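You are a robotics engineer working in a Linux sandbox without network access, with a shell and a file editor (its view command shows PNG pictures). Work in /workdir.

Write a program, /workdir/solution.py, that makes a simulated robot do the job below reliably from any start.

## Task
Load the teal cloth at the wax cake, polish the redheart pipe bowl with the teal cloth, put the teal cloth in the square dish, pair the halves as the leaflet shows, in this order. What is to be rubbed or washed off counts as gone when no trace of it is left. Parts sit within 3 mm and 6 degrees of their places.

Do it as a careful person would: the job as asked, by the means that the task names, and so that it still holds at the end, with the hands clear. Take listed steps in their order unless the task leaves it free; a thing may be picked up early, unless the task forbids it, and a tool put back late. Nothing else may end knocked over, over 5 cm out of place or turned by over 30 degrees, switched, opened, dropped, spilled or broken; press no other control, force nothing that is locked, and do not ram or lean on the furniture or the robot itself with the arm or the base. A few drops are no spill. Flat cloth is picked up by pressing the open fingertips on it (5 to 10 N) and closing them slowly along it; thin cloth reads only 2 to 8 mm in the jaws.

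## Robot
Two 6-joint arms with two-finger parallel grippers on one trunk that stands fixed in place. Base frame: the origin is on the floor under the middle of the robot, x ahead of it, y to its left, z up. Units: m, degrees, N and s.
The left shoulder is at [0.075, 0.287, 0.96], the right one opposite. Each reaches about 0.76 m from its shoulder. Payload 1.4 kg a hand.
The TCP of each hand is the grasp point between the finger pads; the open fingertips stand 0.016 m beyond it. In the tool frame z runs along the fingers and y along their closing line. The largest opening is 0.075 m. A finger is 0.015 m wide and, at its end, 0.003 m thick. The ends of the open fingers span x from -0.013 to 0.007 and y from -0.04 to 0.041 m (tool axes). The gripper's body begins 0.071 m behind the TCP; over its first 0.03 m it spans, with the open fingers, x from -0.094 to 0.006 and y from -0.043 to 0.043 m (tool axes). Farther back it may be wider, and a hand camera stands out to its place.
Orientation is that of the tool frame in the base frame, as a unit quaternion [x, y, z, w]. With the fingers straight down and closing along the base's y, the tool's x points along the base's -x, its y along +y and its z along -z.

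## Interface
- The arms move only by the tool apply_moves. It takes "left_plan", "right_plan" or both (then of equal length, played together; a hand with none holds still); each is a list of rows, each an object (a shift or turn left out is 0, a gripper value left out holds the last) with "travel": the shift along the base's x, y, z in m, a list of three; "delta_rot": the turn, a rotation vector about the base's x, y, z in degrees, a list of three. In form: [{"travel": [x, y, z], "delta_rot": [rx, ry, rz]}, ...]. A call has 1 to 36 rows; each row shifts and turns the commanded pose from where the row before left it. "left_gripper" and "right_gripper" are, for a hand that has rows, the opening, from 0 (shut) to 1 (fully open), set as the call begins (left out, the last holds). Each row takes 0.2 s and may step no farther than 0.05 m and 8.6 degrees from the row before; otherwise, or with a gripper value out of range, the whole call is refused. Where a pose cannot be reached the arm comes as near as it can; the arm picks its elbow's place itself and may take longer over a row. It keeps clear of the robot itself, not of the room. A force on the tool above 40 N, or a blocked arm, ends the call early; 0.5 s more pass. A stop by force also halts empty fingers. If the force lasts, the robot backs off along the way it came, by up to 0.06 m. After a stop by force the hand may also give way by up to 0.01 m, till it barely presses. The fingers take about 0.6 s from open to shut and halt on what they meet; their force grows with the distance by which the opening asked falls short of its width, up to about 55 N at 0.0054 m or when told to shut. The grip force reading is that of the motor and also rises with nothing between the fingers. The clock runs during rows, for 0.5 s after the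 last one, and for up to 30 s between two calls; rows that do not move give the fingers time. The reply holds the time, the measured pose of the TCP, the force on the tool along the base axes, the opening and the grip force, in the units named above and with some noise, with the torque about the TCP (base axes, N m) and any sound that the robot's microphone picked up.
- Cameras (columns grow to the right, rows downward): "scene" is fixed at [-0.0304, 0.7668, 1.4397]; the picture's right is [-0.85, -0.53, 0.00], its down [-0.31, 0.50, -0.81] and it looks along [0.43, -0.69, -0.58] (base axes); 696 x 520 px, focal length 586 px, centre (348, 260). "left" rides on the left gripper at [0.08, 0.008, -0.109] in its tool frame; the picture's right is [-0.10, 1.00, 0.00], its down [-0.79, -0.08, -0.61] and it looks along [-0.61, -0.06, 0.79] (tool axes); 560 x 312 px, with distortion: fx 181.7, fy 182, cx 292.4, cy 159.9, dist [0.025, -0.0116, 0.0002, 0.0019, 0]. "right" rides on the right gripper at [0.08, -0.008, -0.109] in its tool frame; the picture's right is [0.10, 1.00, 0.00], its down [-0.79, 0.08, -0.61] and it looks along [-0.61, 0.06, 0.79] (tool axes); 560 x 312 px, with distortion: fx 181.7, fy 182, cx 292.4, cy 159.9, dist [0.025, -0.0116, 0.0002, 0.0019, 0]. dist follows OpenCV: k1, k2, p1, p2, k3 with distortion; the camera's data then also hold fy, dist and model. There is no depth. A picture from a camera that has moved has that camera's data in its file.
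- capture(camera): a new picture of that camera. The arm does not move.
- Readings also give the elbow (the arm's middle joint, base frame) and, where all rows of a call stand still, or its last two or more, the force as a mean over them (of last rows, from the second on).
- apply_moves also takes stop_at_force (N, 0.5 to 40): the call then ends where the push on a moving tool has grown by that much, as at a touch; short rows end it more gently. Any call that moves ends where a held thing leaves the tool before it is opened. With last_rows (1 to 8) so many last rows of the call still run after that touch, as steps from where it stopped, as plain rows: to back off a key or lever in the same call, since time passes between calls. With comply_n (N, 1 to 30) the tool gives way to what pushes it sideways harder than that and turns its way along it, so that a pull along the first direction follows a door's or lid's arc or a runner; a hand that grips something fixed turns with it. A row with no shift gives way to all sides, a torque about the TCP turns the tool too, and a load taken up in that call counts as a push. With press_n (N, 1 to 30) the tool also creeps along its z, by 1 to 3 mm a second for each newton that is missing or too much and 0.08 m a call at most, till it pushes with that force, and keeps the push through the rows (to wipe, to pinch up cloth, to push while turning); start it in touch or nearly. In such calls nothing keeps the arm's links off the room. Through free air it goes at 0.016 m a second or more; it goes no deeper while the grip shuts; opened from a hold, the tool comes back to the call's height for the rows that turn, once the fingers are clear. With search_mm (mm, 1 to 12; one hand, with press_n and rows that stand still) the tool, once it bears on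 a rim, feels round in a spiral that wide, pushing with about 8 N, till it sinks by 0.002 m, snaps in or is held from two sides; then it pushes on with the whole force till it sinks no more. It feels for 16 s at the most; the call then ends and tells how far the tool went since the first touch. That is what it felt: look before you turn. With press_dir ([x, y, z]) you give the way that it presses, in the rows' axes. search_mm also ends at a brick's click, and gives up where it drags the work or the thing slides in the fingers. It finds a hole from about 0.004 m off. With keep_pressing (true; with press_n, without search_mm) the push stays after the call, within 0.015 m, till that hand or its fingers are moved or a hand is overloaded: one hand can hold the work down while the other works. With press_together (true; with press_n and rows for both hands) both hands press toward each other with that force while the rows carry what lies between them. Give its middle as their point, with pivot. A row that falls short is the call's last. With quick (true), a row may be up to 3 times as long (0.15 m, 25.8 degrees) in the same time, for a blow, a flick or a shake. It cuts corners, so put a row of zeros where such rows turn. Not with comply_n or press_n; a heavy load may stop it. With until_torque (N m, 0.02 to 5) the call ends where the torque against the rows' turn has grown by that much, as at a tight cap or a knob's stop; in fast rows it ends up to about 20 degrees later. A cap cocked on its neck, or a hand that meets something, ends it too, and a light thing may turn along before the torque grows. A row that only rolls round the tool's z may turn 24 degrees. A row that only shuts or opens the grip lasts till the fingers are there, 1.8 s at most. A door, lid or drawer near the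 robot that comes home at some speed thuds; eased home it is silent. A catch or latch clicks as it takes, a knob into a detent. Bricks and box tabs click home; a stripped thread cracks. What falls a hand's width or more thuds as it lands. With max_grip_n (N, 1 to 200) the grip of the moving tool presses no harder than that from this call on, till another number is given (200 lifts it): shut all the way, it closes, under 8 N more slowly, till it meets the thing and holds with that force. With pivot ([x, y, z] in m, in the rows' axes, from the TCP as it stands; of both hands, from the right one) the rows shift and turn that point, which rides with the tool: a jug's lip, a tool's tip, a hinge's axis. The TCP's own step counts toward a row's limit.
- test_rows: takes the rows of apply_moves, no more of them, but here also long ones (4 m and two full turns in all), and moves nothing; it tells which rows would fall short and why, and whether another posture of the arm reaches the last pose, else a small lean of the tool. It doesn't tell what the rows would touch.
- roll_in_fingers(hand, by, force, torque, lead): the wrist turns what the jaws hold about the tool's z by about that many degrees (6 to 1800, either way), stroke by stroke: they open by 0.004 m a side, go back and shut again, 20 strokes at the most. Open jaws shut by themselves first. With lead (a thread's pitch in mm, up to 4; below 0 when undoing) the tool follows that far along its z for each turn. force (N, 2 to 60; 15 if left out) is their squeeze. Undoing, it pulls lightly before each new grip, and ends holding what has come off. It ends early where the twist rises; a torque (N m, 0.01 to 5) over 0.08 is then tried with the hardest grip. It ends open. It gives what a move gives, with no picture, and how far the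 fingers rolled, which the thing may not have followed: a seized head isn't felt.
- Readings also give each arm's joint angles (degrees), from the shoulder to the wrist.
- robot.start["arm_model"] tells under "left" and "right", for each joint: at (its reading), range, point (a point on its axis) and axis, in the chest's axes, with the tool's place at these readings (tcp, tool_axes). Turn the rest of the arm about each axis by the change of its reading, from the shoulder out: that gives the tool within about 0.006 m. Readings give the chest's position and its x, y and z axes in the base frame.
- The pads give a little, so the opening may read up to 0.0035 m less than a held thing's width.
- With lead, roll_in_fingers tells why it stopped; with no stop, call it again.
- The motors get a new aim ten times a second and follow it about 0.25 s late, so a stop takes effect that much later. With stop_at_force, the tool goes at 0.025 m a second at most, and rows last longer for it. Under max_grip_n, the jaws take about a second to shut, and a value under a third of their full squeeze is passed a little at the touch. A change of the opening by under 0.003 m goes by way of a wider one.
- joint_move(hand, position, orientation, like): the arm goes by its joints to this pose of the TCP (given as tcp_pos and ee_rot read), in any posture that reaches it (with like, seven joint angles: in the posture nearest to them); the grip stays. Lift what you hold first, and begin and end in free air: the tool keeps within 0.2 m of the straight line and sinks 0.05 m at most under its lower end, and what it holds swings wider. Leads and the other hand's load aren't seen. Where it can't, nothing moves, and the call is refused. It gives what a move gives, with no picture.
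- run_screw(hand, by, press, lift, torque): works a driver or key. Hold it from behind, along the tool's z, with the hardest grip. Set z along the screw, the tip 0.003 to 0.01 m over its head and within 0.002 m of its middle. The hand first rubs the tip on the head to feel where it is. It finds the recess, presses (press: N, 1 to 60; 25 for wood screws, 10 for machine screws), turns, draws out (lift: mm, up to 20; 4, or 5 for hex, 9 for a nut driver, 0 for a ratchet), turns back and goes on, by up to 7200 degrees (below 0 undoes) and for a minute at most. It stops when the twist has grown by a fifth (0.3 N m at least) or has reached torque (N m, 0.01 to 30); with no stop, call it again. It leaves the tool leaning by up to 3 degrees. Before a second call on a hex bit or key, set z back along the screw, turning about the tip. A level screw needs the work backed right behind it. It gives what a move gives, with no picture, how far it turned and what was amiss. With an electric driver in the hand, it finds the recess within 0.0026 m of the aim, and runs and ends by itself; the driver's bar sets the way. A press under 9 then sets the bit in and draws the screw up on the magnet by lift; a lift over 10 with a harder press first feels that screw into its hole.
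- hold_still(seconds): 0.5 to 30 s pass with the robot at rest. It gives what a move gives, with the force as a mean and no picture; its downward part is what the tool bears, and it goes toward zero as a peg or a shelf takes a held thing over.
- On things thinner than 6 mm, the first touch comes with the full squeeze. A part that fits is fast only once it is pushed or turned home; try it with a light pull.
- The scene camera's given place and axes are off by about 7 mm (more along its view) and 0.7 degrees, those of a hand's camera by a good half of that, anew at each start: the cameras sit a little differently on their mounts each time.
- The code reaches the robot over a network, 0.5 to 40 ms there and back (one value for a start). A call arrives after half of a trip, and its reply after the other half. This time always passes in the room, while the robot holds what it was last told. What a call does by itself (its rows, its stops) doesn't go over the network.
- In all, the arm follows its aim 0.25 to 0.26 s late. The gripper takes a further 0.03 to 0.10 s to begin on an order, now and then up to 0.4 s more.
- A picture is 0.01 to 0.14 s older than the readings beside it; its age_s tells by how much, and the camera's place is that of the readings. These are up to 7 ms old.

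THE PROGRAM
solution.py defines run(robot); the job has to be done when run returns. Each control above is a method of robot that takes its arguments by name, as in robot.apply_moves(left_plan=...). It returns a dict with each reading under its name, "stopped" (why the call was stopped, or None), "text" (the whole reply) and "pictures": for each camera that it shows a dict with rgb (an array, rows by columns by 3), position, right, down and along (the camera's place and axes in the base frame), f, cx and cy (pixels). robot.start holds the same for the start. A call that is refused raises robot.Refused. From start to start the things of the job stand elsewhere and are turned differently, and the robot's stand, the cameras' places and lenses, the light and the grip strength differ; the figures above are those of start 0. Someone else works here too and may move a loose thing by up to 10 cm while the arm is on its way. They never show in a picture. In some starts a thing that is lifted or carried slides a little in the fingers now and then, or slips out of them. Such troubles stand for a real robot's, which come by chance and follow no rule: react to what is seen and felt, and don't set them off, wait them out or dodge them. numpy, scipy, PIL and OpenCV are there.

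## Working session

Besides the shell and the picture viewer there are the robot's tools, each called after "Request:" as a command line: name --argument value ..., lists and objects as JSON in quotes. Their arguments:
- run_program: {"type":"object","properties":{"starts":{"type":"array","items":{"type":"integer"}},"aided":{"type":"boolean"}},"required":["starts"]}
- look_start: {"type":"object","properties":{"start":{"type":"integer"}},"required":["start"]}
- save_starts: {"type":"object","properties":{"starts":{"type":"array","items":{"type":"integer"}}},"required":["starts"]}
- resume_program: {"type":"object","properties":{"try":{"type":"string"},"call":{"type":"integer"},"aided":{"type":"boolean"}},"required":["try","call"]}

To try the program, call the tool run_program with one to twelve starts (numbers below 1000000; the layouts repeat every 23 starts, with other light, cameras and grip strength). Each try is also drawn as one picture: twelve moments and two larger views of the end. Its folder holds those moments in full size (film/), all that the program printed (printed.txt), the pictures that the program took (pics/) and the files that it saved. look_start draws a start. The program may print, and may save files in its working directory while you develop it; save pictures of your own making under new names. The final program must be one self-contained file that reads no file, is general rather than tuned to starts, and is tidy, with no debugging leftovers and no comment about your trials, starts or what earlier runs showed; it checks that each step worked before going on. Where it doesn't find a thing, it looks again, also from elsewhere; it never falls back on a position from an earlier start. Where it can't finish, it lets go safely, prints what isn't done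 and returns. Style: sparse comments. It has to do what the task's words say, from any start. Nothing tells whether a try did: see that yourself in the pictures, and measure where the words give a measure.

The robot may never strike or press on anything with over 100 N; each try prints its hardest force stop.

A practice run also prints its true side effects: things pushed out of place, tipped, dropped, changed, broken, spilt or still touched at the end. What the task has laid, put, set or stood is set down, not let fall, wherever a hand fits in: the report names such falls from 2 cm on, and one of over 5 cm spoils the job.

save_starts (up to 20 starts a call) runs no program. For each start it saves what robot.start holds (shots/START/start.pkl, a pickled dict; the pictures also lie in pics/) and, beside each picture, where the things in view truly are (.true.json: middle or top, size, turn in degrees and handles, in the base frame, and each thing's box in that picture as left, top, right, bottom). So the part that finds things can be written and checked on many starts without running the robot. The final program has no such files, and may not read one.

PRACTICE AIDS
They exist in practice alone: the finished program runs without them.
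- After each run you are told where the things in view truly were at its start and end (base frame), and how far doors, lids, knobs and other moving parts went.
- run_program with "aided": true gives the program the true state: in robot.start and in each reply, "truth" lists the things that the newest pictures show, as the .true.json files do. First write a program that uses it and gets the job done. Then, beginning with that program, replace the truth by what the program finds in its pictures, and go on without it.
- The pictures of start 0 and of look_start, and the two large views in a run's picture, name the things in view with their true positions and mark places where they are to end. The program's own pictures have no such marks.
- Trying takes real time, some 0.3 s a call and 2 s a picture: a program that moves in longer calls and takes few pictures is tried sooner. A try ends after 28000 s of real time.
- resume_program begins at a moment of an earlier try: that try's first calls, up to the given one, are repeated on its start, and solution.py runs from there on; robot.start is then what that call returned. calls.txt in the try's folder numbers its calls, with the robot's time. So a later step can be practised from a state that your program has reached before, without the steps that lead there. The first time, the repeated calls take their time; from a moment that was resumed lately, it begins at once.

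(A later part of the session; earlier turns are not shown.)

```bash
cd /workdir && ls -la . src runs && wc -l src/*.py *.py
```

```text
.:
total 88
drwxr-xr-x 10 agent agent 4096 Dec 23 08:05 .
drwxr-xr-x 22 root  root  4096 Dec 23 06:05 ..
drwxr-xr-x  2 agent agent 4096 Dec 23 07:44 __pycache__
-rw-r--r--  1 agent agent 3408 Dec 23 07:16 bundle.py
-rw-r--r--  1 agent agent 1696 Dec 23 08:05 dev.py
-rw-r--r--  1 agent agent  854 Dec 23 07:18 errm.py
-rw-r--r--  1 agent agent 3553 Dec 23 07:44 exp.py
-rw-r--r--  1 agent agent 3550 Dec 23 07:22 fing.py
-rw-r--r--  1 agent agent 1128 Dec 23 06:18 mos.py
drwxr-xr-x  2 agent agent 4096 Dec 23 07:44 old
drwxr-xr-x  2 agent agent 4096 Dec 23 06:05 pics
drwxr-xr-x 16 agent agent 4096 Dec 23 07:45 runs
drwxr-xr-x 25 agent agent 4096 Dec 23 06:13 shots
-rw-r--r--  1 agent agent  428 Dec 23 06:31 show.py
-rw-r--r--  1 agent agent  712 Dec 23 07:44 solution.py
drwxr-xr-x  3 agent agent 4096 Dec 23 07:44 src
drwxr-xr-x  3 agent agent 4096 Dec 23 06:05 start0
-rw-r--r--  1 agent agent 1701 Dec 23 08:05 surv.py
-rw-r--r--  1 agent agent  355 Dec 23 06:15 truth.py
drwxr-xr-x  2 agent agent 4096 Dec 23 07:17 v
-rw-r--r--  1 agent agent 1318 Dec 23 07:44 vis.py

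runs:
total 64
drwxr-xr-x 16 agent agent 4096 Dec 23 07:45 .
drwxr-xr-x 10 agent agent 4096 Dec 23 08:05 ..
drwxr-xr-x  4 agent agent 4096 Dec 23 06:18 003_start0
drwxr-xr-x  4 agent agent 4096 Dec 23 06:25 004_start0
drwxr-xr-x  4 agent agent 4096 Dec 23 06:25 004_start11
drwxr-xr-x  4 agent agent 4096 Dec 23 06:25 004_start14
drwxr-xr-x  4 agent agent 4096 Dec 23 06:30 005_start9
drwxr-xr-x  4 agent agent 4096 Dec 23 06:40 006_start9
drwxr-xr-x  4 agent agent 4096 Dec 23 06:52 007_start0
drwxr-xr-x  4 agent agent 4096 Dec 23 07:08 008_start0
drwxr-xr-x  4 agent agent 4096 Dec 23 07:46 009_start11
drwxr-xr-x  4 agent agent 4096 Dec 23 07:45 009_start12
drwxr-xr-x  4 agent agent 4096 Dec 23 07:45 009_start14
drwxr-xr-x  4 agent agent 4096 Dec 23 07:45 009_start19
drwxr-xr-x  4 agent agent 4096 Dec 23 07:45 009_start2
drwxr-xr-x  4 agent agent 4096 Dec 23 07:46 009_start6

src:
total 72
drwxr-xr-x  3 agent agent  4096 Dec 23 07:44 .
drwxr-xr-x 10 agent agent  4096 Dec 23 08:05 ..
drwxr-xr-x  2 agent agent  4096 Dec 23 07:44 __pycache__
-rw-r--r--  1 agent agent  4615 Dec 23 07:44 a_kin.py
-rw-r--r--  1 agent agent  7325 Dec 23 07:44 b_shapes.py
-rw-r--r--  1 agent agent 11846 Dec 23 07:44 c_view.py
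-rw-r--r--  1 agent agent  8882 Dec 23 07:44 d_arms.py
-rw-r--r--  1 agent agent 16812 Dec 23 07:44 e_world.py
  148 src/a_kin.py
  146 src/b_shapes.py
  230 src/c_view.py
  195 src/d_arms.py
  306 src/e_world.py
   52 bundle.py
   39 dev.py
   13 errm.py
   67 exp.py
   52 fing.py
   20 mos.py
    7 show.py
   12 solution.py
   32 surv.py
    8 truth.py
   23 vis.py
 1350 total
```

```bash
cd /workdir && cat src/a_kin.py src/b_shapes.py
```

```text
import numpy as np
import cv2
from scipy import ndimage
from scipy.linalg import block_diag
from scipy.spatial import ConvexHull, cKDTree
from scipy.spatial.transform import Rotation

TABLE = 0.74
SIDE = {'left': 1, 'right': -1}
FLIP = np.diag([-1., 1., -1.])
UPPER, FORE, FORE_BEND = 0.264, np.hypot(0.245, 0.06), np.degrees(np.arctan2(0.06, 0.245))
WRIST_LINK, WRIST_TO_TCP = 0.074, np.array([0.044, 0., 0.1663])
# Joints: azimuth, shoulder, elbow, wrist pitch, wrist yaw, roll; signed alike for both arms.
Q_LOW = np.array([-140., -80., 24., -84., -80., -113.])
Q_HIGH = np.array([140., 112., 168., 84., 80., 113.])


def axis_turn(k, deg):
    a = np.radians(np.asarray(deg, float))
    i, j = (k + 1) % 3, (k + 2) % 3
    R = np.zeros(a.shape + (3, 3))
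    R[..., k, k] = 1
    R[..., i, i] = R[..., j, j] = np.cos(a)
    R[..., j, i], R[..., i, j] = np.sin(a), -np.sin(a)
    return R


def rx(deg):
    return axis_turn(0, deg)


def ry(deg):
    return axis_turn(1, deg)


def rz(deg):
    return axis_turn(2, deg)


def pose(R=np.eye(3), p=(0, 0, 0)):
    R, p = np.asarray(R, float), np.asarray(p, float)
    T = np.zeros(np.broadcast_shapes(R.shape[:-2], p.shape[:-1]) + (4, 4))
    T[..., :3, :3], T[..., :3, 3], T[..., 3, 3] = R, p, 1
    return T


def shift(x=0., y=0., z=0.):
    return pose(p=(x, y, z))


def inv(T):
    return np.linalg.inv(T)


def apply(T, P):
    return np.asarray(P, float) @ np.swapaxes(T[..., :3, :3], -1, -2) + (T[..., None, :3, 3] if T.ndim > 2 else T[:3, 3])


def rotvec(R):
    return Rotation.from_matrix(R[..., :3, :3]).as_rotvec(degrees=True)


def turn(v):
    return Rotation.from_rotvec(v, degrees=True).as_matrix()


def yaw_of(T):
    return np.degrees(np.arctan2(T[..., 1, 0], T[..., 0, 0]))


def wrap(deg):
    return (deg + 180) % 360 - 180


def norm(v, axis=-1):
    return np.linalg.norm(v, axis=axis)


def aim(azimuth, tilt):
    """Fingers down, leaning forward by tilt toward the azimuth, closing level."""
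    return rz(azimuth) @ ry(-np.asarray(tilt, float)) @ FLIP


def blend(A, B, s):
    s = np.asarray(s, float)[..., None]
    return pose(turn(s * rotvec(B[:3, :3] @ A[:3, :3].T)) @ A[:3, :3], A[:3, 3] + s * (B[:3, 3] - A[:3, 3]))


def between(A, B):
    """Shift and turn (degrees) that take pose A to pose B, in base axes."""
    turned = B[..., :3, :3] @ np.swapaxes(A[..., :3, :3], -1, -2)
    return np.concatenate([B[..., :3, 3] - A[..., :3, 3], rotvec(turned)], -1)


def nudged(T, d):
    return pose(turn(d[..., 3:]) @ T[..., :3, :3], T[..., :3, 3] + d[..., :3])


def spread(mm, deg):
    return np.diag(np.r_[np.broadcast_to(mm, 3) / 1000, np.broadcast_to(deg, 3)] ** 2)


def on_table(x, y, yaw=0.):
    return pose(rz(yaw), np.stack(np.broadcast_arrays(x, y, TABLE), -1))


def ramp(x, zero, one):
    return np.clip((x - zero) / (one - zero), 0, 1)


def chain(side, q):
    """Tool pose and the points shoulder, elbow, wrist pitch, wrist centre."""
    q = np.asarray(q, float)
    A = rz(q[..., 0])
    shoulder = np.array([0.06, 0.3 * side, 0.96]) + 0.02 * A[..., 0]
    elbow = shoulder + UPPER * (A @ ry(q[..., 1]))[..., 2]
    wrist = elbow + FORE * (A @ ry(q[..., 1] + q[..., 2] - FORE_BEND))[..., 2]
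    B = A @ ry(q[..., 1] + q[..., 2] + q[..., 3] - 180)
    centre = wrist - WRIST_LINK * B[..., 2]
    R = B @ rx(q[..., 4]) @ rz(q[..., 5]) @ FLIP
    return pose(R, centre + R @ WRIST_TO_TCP), (shoulder, elbow, wrist, centre)


def fk(side, q):
    return chain(side, q)[0]


def ik(side, T):
    """Joint angles for tool poses; NaN where the arm is too short."""
    R = T[..., :3, :3]
    c = T[..., :3, 3] - R @ WRIST_TO_TCP - np.array([0.06, 0.3 * side, 0.96])
    azimuth = np.degrees(np.arctan2(c[..., 1], c[..., 0]))
    M = rz(-azimuth) @ R @ FLIP
    pitch = np.arctan2(M[..., 0, 2], M[..., 2, 2])
    yaw = -np.degrees(np.arcsin(np.clip(M[..., 1, 2], -1, 1)))
    roll = np.degrees(np.arctan2(M[..., 1, 0], M[..., 1, 1]))
    out = np.hypot(c[..., 0], c[..., 1]) - 0.02 + WRIST_LINK * np.sin(pitch)
    up = c[..., 2] + WRIST_LINK * np.cos(pitch)
    with np.errstate(invalid='ignore'):
        bend = np.arccos((out ** 2 + up ** 2 - UPPER ** 2 - FORE ** 2) / (2 * UPPER * FORE))
    lean = np.degrees(np.arctan2(out, up) - np.arctan2(FORE * np.sin(bend), UPPER + FORE * np.cos(bend)))
    elbow = np.degrees(bend) + FORE_BEND
    return np.stack([azimuth, lean, elbow, np.degrees(pitch) + 180 - lean - elbow, yaw, roll], -1)


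def joint_room(q):
    """Degrees left to the nearest joint limit; negative where out of reach."""
    return np.nan_to_num(np.minimum(q - Q_LOW, Q_HIGH - q).min(-1), nan=-99.)
from a_kin import *


class Solid:
    """A convex body with its face planes and its edges."""

    def __init__(self, points):
        points = np.asarray(points, float)
        hull = ConvexHull(points)
        self.points = points[hull.vertices]
        self.planes = hull.equations[np.unique(hull.equations.round(5) + 0., axis=0, return_index=True)[1]]
        on = np.abs(self.points @ self.planes[:, :3].T + self.planes[:, 3]) < 1e-6
        self.edges = []
        for i in range(len(on)):
            for j in range(i):
                faces = np.flatnonzero(on[i] & on[j])
                if len(faces) == 2:
                    self.edges.append([self.points[i], self.points[j], *self.planes[faces, :3]])

    def distance(self, P):
        return (P @ self.planes[:, :3].T + self.planes[:, 3]).max(-1)

    def hides(self, eye, P, grow=0.):
        """Whether the body lies between the eye and the points."""
        a = self.planes[:, :3] @ eye + self.planes[:, 3] - grow
        b = P @ self.planes[:, :3].T + self.planes[:, 3] - grow
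        with np.errstate(divide='ignore', invalid='ignore'):
            t = a / (a - b)
        enter = np.where(a > 0, np.where(b > 0, 2, t), 0).max(-1)
        leave = np.where((a <= 0) & (b > 0), t, 1).min(-1)
        return enter < leave


def box(x, y, z):
    return Solid([(a, b, c) for a in x for b in y for c in z])


def outline(points, normal):
    return [[a, b, normal, normal] for a, b in zip(points, np.roll(points, -1, 0))]


def rectangle(x, y, z):
    return np.array([(x[0], y[0], z), (x[1], y[0], z), (x[1], y[1], z), (x[0], y[1], z)])


class Shape:
    """Solids, further edges to look for, and lumps that only hide things or get in the way."""

    def __init__(self, solids, marks=(), lumps=()):
        self.solids, self.lumps = list(solids), list(lumps)
        self.edges = np.array([e for s in solids for e in s.edges] + list(marks), float)
        self.is_mark = np.arange(len(self.edges)) >= len(self.edges) - len(marks)
        self.points = np.vstack([s.points for s in solids] or self.edges[:, 0])
        self.middle = self.points.mean(0)
        mix = np.random.default_rng(0).dirichlet(np.full(len(self.points), 0.3), 40)
        self.probes = self.middle + 0.85 * (np.vstack([self.points, mix @ self.points]) - self.middle)


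UP = np.array([0., 0., 1.])
LENGTH, WIDTH, SLOPE = 0.0447, 0.0258, 15.3
SEAT = pose(ry(SLOPE), (0, 0, 0.0286))
STUD = {'bowl': np.array([0.010, 0., 0.010]), 'stem': np.array([0.0115, 0., 0.0085])}
STUD_RADIUS = 0.0062


def ring(radius, count):
    return radius * rz(np.arange(count) * 360 / count)[..., 0]


def half_block(kind):
    """Bowl and stem are a block cut on a slope. Each rests on its z = 0, with its studs toward +x."""
    level = 0. if kind == 'bowl' else 0.0434
    corners = [(x * LENGTH / 2, y * WIDTH / 2, z) for x in (-1, 1) for y in (-1, 1)
               for z in (level, SEAT[2, 3] - x * LENGTH / 2 * np.tan(np.radians(SLOPE)))]
    disc = STUD[kind] + ring(STUD_RADIUS, 8)[:, [0, 2, 1]]
    studs = [Solid(np.vstack([disc + (0, y * 0.0131, 0), disc + (0, y * 0.0172, 0)])) for y in (-1, 1)]
    if kind == 'stem':
        return Shape([Solid(apply(inv(SEAT), corners))], (), studs)
    hole = apply(SEAT, ring(0.0077, 12) * (1.037, 1, 1) + (-0.0078, 0, 0))
    return Shape([Solid(corners)], outline(hole, SEAT[:3, 2]), studs)


RACK_TOP, POCKET_DEPTH = 0.015, 0.004
WOODS = {'boxwood': 'wood', 'purpleheart': 'purple', 'holly': 'pale', 'ebony': 'dark', 'redheart': 'red'}
POCKETS = {wood: shift(0, (2 - k) * 0.0619, RACK_TOP - POCKET_DEPTH) for k, wood in enumerate(WOODS)}


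def rack_shape():
    marks = outline(rectangle((-0.0437, -0.03), (-0.1553, 0.1553), RACK_TOP), UP)
    for T in POCKETS.values():
        rim = outline(apply(T, rectangle((-0.0235, 0.0235), (-0.01375, 0.01375), POCKET_DEPTH)), UP)
        marks += [rim[0], rim[2], rim[3]]
    shape = Shape([box((-0.0477, 0.0364), (-0.1649, 0.1649), (0, RACK_TOP)),
                   box((0.0239, 0.0365), (-0.1495, 0.1495), (RACK_TOP, 0.0397))], marks)
    along = np.linspace(-1, 1, 21)
    shape.probes = np.array([(x, y * 0.147, z) for y in along for x, z in
                             ((-0.0477, 0.005), (-0.022, 0.015), (0., 0.015), (0.024, 0.022), (0.024, 0.036))])
    shape.around = np.array([(x, y * 0.15, z) for y in along for x, z in ((-0.057, 0), (-0.037, 0.015), (0.036, 0.048))]
                            + [(x, y, 0.005) for x in np.linspace(-0.045, 0.02, 6) for y in (-0.19, -0.176, 0.176, 0.19)])
    return shape


def dish_shape():
    x, y, c = 0.0625, 0.0525, 0.014
    rim = [[np.array(a) * (s, s, 1), np.array(b) * (s, s, 1), UP, UP] for s in (1, -1)
           for a, b in (((c - x, y, 0.016), (x - c, y, 0.016)), ((x, c - y, 0.016), (x, y - c, 0.016)))]
    return Shape([], rim, [box((-x, x), (-y, y), (0, 0.016))])


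SHAPES = {'bowl': half_block('bowl'), 'stem': half_block('stem'), 'rack': rack_shape(), 'dish': dish_shape(),
          'wax': Shape([box((-0.0245, 0.0245), (-0.037, 0.037), (0, 0.0295))])}

FINGER_NEAR = np.array([(0.006, 0.00265, 0.0147), (0.006, 0.0049, 0.), (0.006, 0.0084, -0.015), (0.006, 0.0218, -0.046)])
FINGER_FAR = np.array([(-0.003, 0, 0.016), (-0.0155, 0, 0.005), (-0.0298, 0.0008, -0.012), (-0.046, 0.002, -0.03)])
TIP = np.array([0.0015, 0., 0.016])


def hand_outline(gap, side):
    """The open gripper's outline in its own camera: the ends of each edge and the way out of it."""
    ahead = (0.6, 0, 0.8)
    edges = [(a, b, (0, 1, 0)) for a, b in zip(FINGER_NEAR, FINGER_NEAR[1:])]
    edges += [(a, b, (0, -1, 0)) for a, b in zip(FINGER_FAR, FINGER_FAR[1:])]
    edges += [((0.006, 0, 0.0147), (0.006, 0.0018, 0.0147), ahead)]
    edges = np.array(edges) + np.array([1, 1, 0])[:, None] * (0, gap / 2, 0)
    across = [((0.006, gap / 2 - 0.019, -0.0632), (0.006, gap / 2 - 0.033, -0.0632), ahead),
              ((0.006, -0.002, -0.0734), (0.006, -0.012, -0.0734), ahead)]
    return np.concatenate([edges, edges * (1, -1, 1), np.array(across) * (1, side, 1)])


def hand_pieces(gap):
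    """Corners of convex pieces that together cover the gripper."""
    root = [(x, y, z) for x, z in ((0.007, -0.056), (0.007, -0.076), (-0.09, -0.076)) for y in (0.002, 0.0265)]
    pad = FINGER_NEAR * (1, 0, 1)
    finger = [np.vstack([FINGER_NEAR[:3], pad[:3], FINGER_FAR[:3]]), np.vstack([FINGER_NEAR[2:], pad[2:], FINGER_FAR[2:], root])]
    pieces = [(piece + (0, gap / 2, 0)) * (1, s, 1) for piece in finger for s in (1, -1)]
    return pieces + [np.array([(x, y, z) for x in (-0.094, 0.007) for y in (-0.056, 0.056) for z in (-0.0625, -0.1, -0.14)])]


def hand_balls(gap, side):
    """Balls (x, y, z, radius) that stand for the hand in clearance checks; the camera comes last."""
    finger = np.array([(4, 14, 2), (-2, 14, 2), (3, 4, 3), (-12, 4, 3), (1, -12, 5), (-12, -12, 5), (-25, -12, 5),
                       (-2, -32, 8), (-21, -32, 8), (-40, -32, 8), (-6, -55, 13), (-30, -55, 13), (-55, -55, 13), (-80, -62, 13)]) / 1000
    balls = [(x, s * (gap / 2 + r), z, r) for x, z, r in finger for s in (1, -1)]
    balls += [(x, y, -0.092, 0.025) for x in (-0.018, -0.07) for y in (-0.028, 0.028)]
    balls += [(-0.044, 0, -0.14, 0.04), (0.015, 0, -0.125, 0.012), (0.048, 0, -0.117, 0.012), (0.08, side * 0.008, -0.109, 0.018)]
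    return np.array(balls)
```

```bash
cd /workdir && cat src/c_view.py
```

```text
from b_shapes import *


class View:
    """One picture with its camera model. T is the camera's pose in the base frame."""

    def __init__(self, picture):
        self.rgb = np.ascontiguousarray(picture['rgb'], np.float32)
        u, _, vt = np.linalg.svd(np.column_stack([picture['right'], picture['down'], picture['along']]))
        self.T = pose(u @ vt, picture['position'])
        self.f = np.array([picture['f'], picture.get('fy', picture['f'])])
        self.c = np.array([picture['cx'], picture['cy']]) - 0.5
        self.dist = np.asarray(picture.get('dist', np.zeros(5)), float)
        self.size = np.array(self.rgb.shape[1::-1])
        self.hidden = np.zeros(self.rgb.shape[:2], bool)

    def pixels(self, P):
        """Pixels of points given in the camera's frame."""
        k1, k2, p1, p2, _ = self.dist
        depth = np.maximum(P[..., 2], 1e-3)
        x, y = np.clip(P[..., 0] / depth, -2.2, 2.2), np.clip(P[..., 1] / depth, -2.2, 2.2)
        r2 = np.minimum(x * x + y * y, 3.6)
        k = 1 + k1 * r2 + k2 * r2 * r2
        return np.stack([x * k + 2 * p1 * x * y + p2 * (r2 + 2 * x * x),
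                         y * k + p1 * (r2 + 2 * y * y) + 2 * p2 * x * y], -1) * self.f + self.c

    def project(self, P):
        return self.pixels(apply(inv(self.T), P))

    def rays(self, uv):
        uv = np.asarray(uv, float)
        P = np.concatenate([(uv - self.c) / self.f, np.ones(uv.shape[:-1] + (1,))], -1)
        for _ in range(5):
            P[..., :2] += (uv - self.pixels(P)) / self.f
        return P

    def on_level(self, uv, z):
        d = self.rays(uv) @ self.T[:3, :3].T
        return self.T[:3, 3] + d * (z - self.T[2, 3]) / np.minimum(d[..., 2:], -1e-3)

    def shows(self, uv, border=3, unhidden=True):
        inside = ((uv > border) & (uv < self.size - 1 - border)).all(-1)
        u, v = np.moveaxis(np.clip(np.rint(uv), 0, self.size - 1).astype(int), -1, 0)
        return inside & ~(self.hidden[v, u] & unhidden)

    def sample(self, image, uv):
        flat = uv.reshape(len(uv), -1, 2).astype(np.float32)
        out = cv2.remap(image, flat, None, cv2.INTER_CUBIC, borderMode=cv2.BORDER_REPLICATE)
        return out.reshape(uv.shape[:-1] + image.shape[2:])

    def depth(self, P):
        return (P - self.T[:3, 3]) @ self.T[:3, 2]

    def cover(self, pieces, grow=0):
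        """The pixels that convex pieces, given by their corners, cover."""
        mask = np.zeros(self.hidden.shape, np.uint8)
        for P in pieces:
            if self.depth(P).max() > 0.02:
                hull = cv2.convexHull(np.rint(self.project(P) * 16).astype(np.int32))
                cv2.fillConvexPoly(mask, hull, 1, cv2.LINE_8, 4)
        return cv2.dilate(mask, cv2.getStructuringElement(cv2.MORPH_ELLIPSE, (2 * grow + 1,) * 2)) > 0

    def read_colours(self):
        """How much each pixel looks like each material, judged against the table's own colour."""
        log = np.log(cv2.GaussianBlur(self.rgb, (0, 0), 0.6) + 6)
        tint = np.dstack([log[..., 0] - log[..., 1], log[..., 2] - log[..., 1], log.mean(2)])
        uv = np.stack(np.meshgrid(np.arange(2, self.size[0], 5), np.arange(2, self.size[1], 5)), -1).reshape(-1, 2)
        x, y, _ = self.on_level(uv, TABLE).T
        samples = tint[uv[:, 1], uv[:, 0]]
        plain = self.shows(uv) & (norm(samples[:, :2]) < 0.3) & (samples[:, 2] > 4.1)
        near = plain & (x > 0.22) & (x < 0.7) & (y > -0.35) & (y < 0.5)
        samples = samples[near if near.sum() > 200 else plain if plain.any() else slice(None)]
        blueness = samples[:, 1] - samples[:, 0]
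        self.tint = tint - np.median(samples[blueness >= np.median(blueness)], 0).astype(np.float32)
        a, b, light = np.moveaxis(self.tint, -1, 0)
        hue, vivid = np.degrees(np.arctan2(b, a)), np.hypot(a, b)

        def hued(middle, width, least):
            return ramp(np.abs(wrap(hue - middle)), width + 8, width) * ramp(vivid, 0.55 * least, least)

        self.maps = {
            'table': ramp(vivid, 0.13, 0.07) * ramp(light, -1.1, -0.8),
            'wood': hued(-64, 14, 0.4),
            'pale': ramp(vivid, 0.36, 0.26) * ramp(0.55 * a - 0.83 * b, 0.05, 0.11) * ramp(light, -0.85, -0.6),
            'dark': ramp(light, -0.75, -1.15) * ramp(vivid, 0.45, 0.3),
            'purple': hued(34, 22, 0.33),
            'red': hued(-18, 16, 0.36),
            'teal': hued(180, 30, 0.4)}


class Body:
    """A shape at a pose, with the covariance of that pose and how well the last fit bore it out."""

    def __init__(self, shape, T, cov=None, material=None):
        self.shape, self.T, self.material = shape, T, material
        self.cov = spread(0.01, 0.01) if cov is None else cov
        self.seen, self.support, self.merit, self.trust = 0, 0., 0., 0.

    def moved(self, T=None, cov=None):
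        return Body(self.shape, self.T if T is None else T, self.cov if cov is None else cov, self.material)

    @property
    def middle(self):
        return apply(self.T, self.shape.middle)

    def pieces(self):
        return [apply(self.T, s.points) for s in self.shape.solids + self.shape.lumps]


def edge_points(view, body, blockers=()):
    """Visible points along a body's edges, with their pixels, their normals and the edge of each."""
    shape, T = body.shape, inv(view.T) @ body.T
    eye = inv(T)[:3, 3]
    A, B, n1, n2 = np.moveaxis(shape.edges, 1, 0)
    front1, front2 = ((eye - A) * n1).sum(1) > 0, ((eye - A) * n2).sum(1) > 0
    length = norm(view.pixels(apply(T, A)) - view.pixels(apply(T, B)))
    trim = np.where(shape.is_mark & (length < 9), 0, 1.5)
    count = np.where(front1 | front2, np.clip(np.rint((length - 2 * trim) / 2), 1, 60), 0).astype(int)
    edge = np.repeat(np.arange(len(A)), count)
    s = (np.arange(len(edge)) - np.repeat(np.cumsum(count) - count, count) + 0.5) / count[edge]
    s = 0.5 + (s - 0.5) * np.maximum(1 - 2 * trim / np.maximum(length, 1e-3), 0)[edge]
    X = A[edge] + s[:, None] * (B - A)[edge]
    P = apply(T, X)
    uv = view.pixels(P)
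    along = view.pixels(apply(T, X + 1e-3 * (B - A)[edge])) - uv
    along /= norm(along)[:, None] + 1e-12
    keep = view.shows(uv) & (P[:, 2] > 0.02)
    for solid in shape.lumps:
        keep &= ~solid.hides(eye, X)
    for solid in shape.solids if len(shape.solids) > 1 else ():
        keep &= ~solid.hides(eye, X, -2e-4)
    for other in blockers:
        if other is not body:
            back = inv(other.T) @ body.T
            for solid in other.shape.solids + other.shape.lumps:
                keep &= ~solid.hides(apply(back, eye), apply(back, X), -2e-4)
    rim = (front1 != front2)[edge]
    X, uv, along, edge, rim = X[keep], uv[keep], along[keep], edge[keep], rim[keep]
    i, j = cKDTree(uv).query_pairs(2.4, output_type='ndarray').T
    clash = (edge[i] != edge[j]) & (np.abs((along[i] * along[j]).sum(1)) > 0.93)
    keep = ~np.isin(np.arange(len(uv)), np.r_[i[clash], j[clash]]) | rim | (trim == 0)[edge]
    return X[keep], uv[keep], np.column_stack([-along[:, 1], along[:, 0]])[keep], edge[keep]


def find_steps(view, uv, normal, edge, reach):
    """Offset along each normal to the colour step nearby, and that step's strength."""
    t = np.arange(-np.ceil(reach) - 3, np.ceil(reach) + 3.01, 0.5)
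    along = np.column_stack([normal[:, 1], -normal[:, 0]])
    grid = uv[:, None, None] + t[:, None, None] * normal[:, None, None] + np.array([-0.6, 0.6])[:, None] * along[:, None, None]
    profile = view.sample(view.rgb, grid).mean(2)
    index = np.arange(len(uv))
    for step in (-1, 1):
        mate = np.clip(index + step, 0, len(uv) - 1)
        profile = 0.7 * profile + 0.3 * profile[np.where(edge[mate] == edge, mate, index)]
    g = norm(ndimage.gaussian_filter1d(profile, 1.3, axis=1, order=1, mode='nearest')) * 2
    contrast = g * 10 / np.sqrt(profile.mean(2).clip(0) + 15)
    peak = np.zeros(g.shape, bool)
    peak[:, 1:-1] = (g[:, 1:-1] >= g[:, :-2]) & (g[:, 1:-1] > g[:, 2:])
    score = np.where(peak & (np.abs(t) <= reach), contrast / (contrast + 12) * np.exp(-0.5 * (t / reach) ** 2), 0)
    k = np.clip(score.argmax(1), 1, len(t) - 2)
    a, b, c = g[index, k - 1], g[index, k], g[index, k + 1]
    offset = t[k] + 0.25 * np.clip((c - a) / np.maximum(2 * b - a - c, 1e-6), -1, 1)
    return offset, np.where(score.max(1) > 0, contrast[index, k], 0)


def match(view, body, blockers, reach):
    X, uv, normal, edge = edge_points(view, body, blockers)
    if len(X) < 3:
        return X[:0], uv[:0], normal[:0], edge[:0], np.zeros(0)
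    offset, strength = find_steps(view, uv, normal, edge, reach)
    return X, uv + offset[:, None] * normal, normal, edge, strength ** 2 / (strength ** 2 + 36)


def pulls(view, body, X, target, normal):
    """Pixel misses along the normals, and how they change as the points move."""
    P = apply(body.T, X)
    uv = view.project(P + 1e-5 * np.eye(4, 3, -1)[:, None])
    return P, ((target - uv[0]) * normal).sum(1), ((uv[1:] - uv[0]) * normal).sum(2).T * 1e5


def lever(P, g, T):
    return np.hstack([g, np.radians(np.cross(P - T[:3, 3], g))])


def fit(view, bodies, sway=None, blockers=(), reaches=(4, 2.5, 2), expected=()):
    """Moves the bodies, and the camera within its covariance sway, until their edges lie on the picture's."""
    camera = Body(None, view.T, sway)
    movers = [camera] + list(bodies)
    first = list(expected) + [m.T for m in movers[len(expected):]]
    prior = block_diag(*[inv(m.cov) for m in movers])
    for reach in reaches:
        found = [match(view, b, blockers, reach) for b in bodies]
        for scale in (reach * 0.7, reach * 0.5, reach * 0.4):
            H = prior.copy()
            drive = prior @ np.concatenate([between(m.T, T) for m, T in zip(movers, first)])
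            for k, (body, (X, target, normal, edge, trust)) in enumerate(zip(bodies, found), 1):
                body.seen, body.support = len(X), 0.
                if len(X):
                    P, miss, g = pulls(view, body, X, target, normal)
                    w = trust / (1 + (miss / scale) ** 2) ** 2
                    body.support = (trust / (1 + (miss / 0.9) ** 4)).mean()
                    w /= 0.4 ** 2 + np.bincount(edge, w)[edge] * 0.15 ** 2
                    J = np.hstack([-lever(P, g, view.T), lever(P, g, body.T)])
                    at = np.r_[0:6, 6 * k:6 * k + 6]
                    H[np.ix_(at, at)] += J.T @ (J * w[:, None])
                    drive[at] += J.T @ (w * miss)
            cov = inv(H)
            for m, d in zip(movers, (cov @ drive).reshape(-1, 6)):
                m.T = nudged(m.T, d)
            view.T = camera.T
    for k, m in enumerate(movers):
        m.cov = cov[6 * k:6 * k + 6, 6 * k:6 * k + 6]
    return camera.cov


def home_in(view, probes, cov, seed=0):
    """Moves the camera, within its covariance, until points with weights lie on the images given with them."""
    rng = np.random.default_rng(seed)
    images = [np.where(view.hidden, 0.4, image).astype(np.float32) for image, _, _ in probes]
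    P, weight = np.vstack([p[1] for p in probes]), np.concatenate([p[2] for p in probes])
    layer = np.concatenate([np.full(len(p[1]), k) for k, p in enumerate(probes)])
    mean, scatter, stiffness = np.zeros(6), cov, inv(cov)
    for step, blur in enumerate((4, 3, 2.5, 2, 1.5, 1.5, 1, 1, 1, 1)):
        stack = np.pad([cv2.GaussianBlur(i, (0, 0), blur) for i in images], ((0, 0), (1, 1), (1, 1)), constant_values=0.4)
        d = rng.multivariate_normal(mean, scatter, 1500 if step < 2 else 400)
        uv = np.clip(np.rint(view.pixels(apply(inv(nudged(view.T, d)), P))) + 1, 0, view.size + 1).astype(int)
        score = stack[layer, uv[..., 1], uv[..., 0]] @ weight / np.abs(weight).sum() - 0.0015 * (d @ stiffness * d).sum(1)
        best = d[np.argsort(-score)[:35]]
        mean, scatter = best.mean(0), 1.3 * np.cov(best.T) + 0.15 * scatter
    view.T = nudged(view.T, mean)
```

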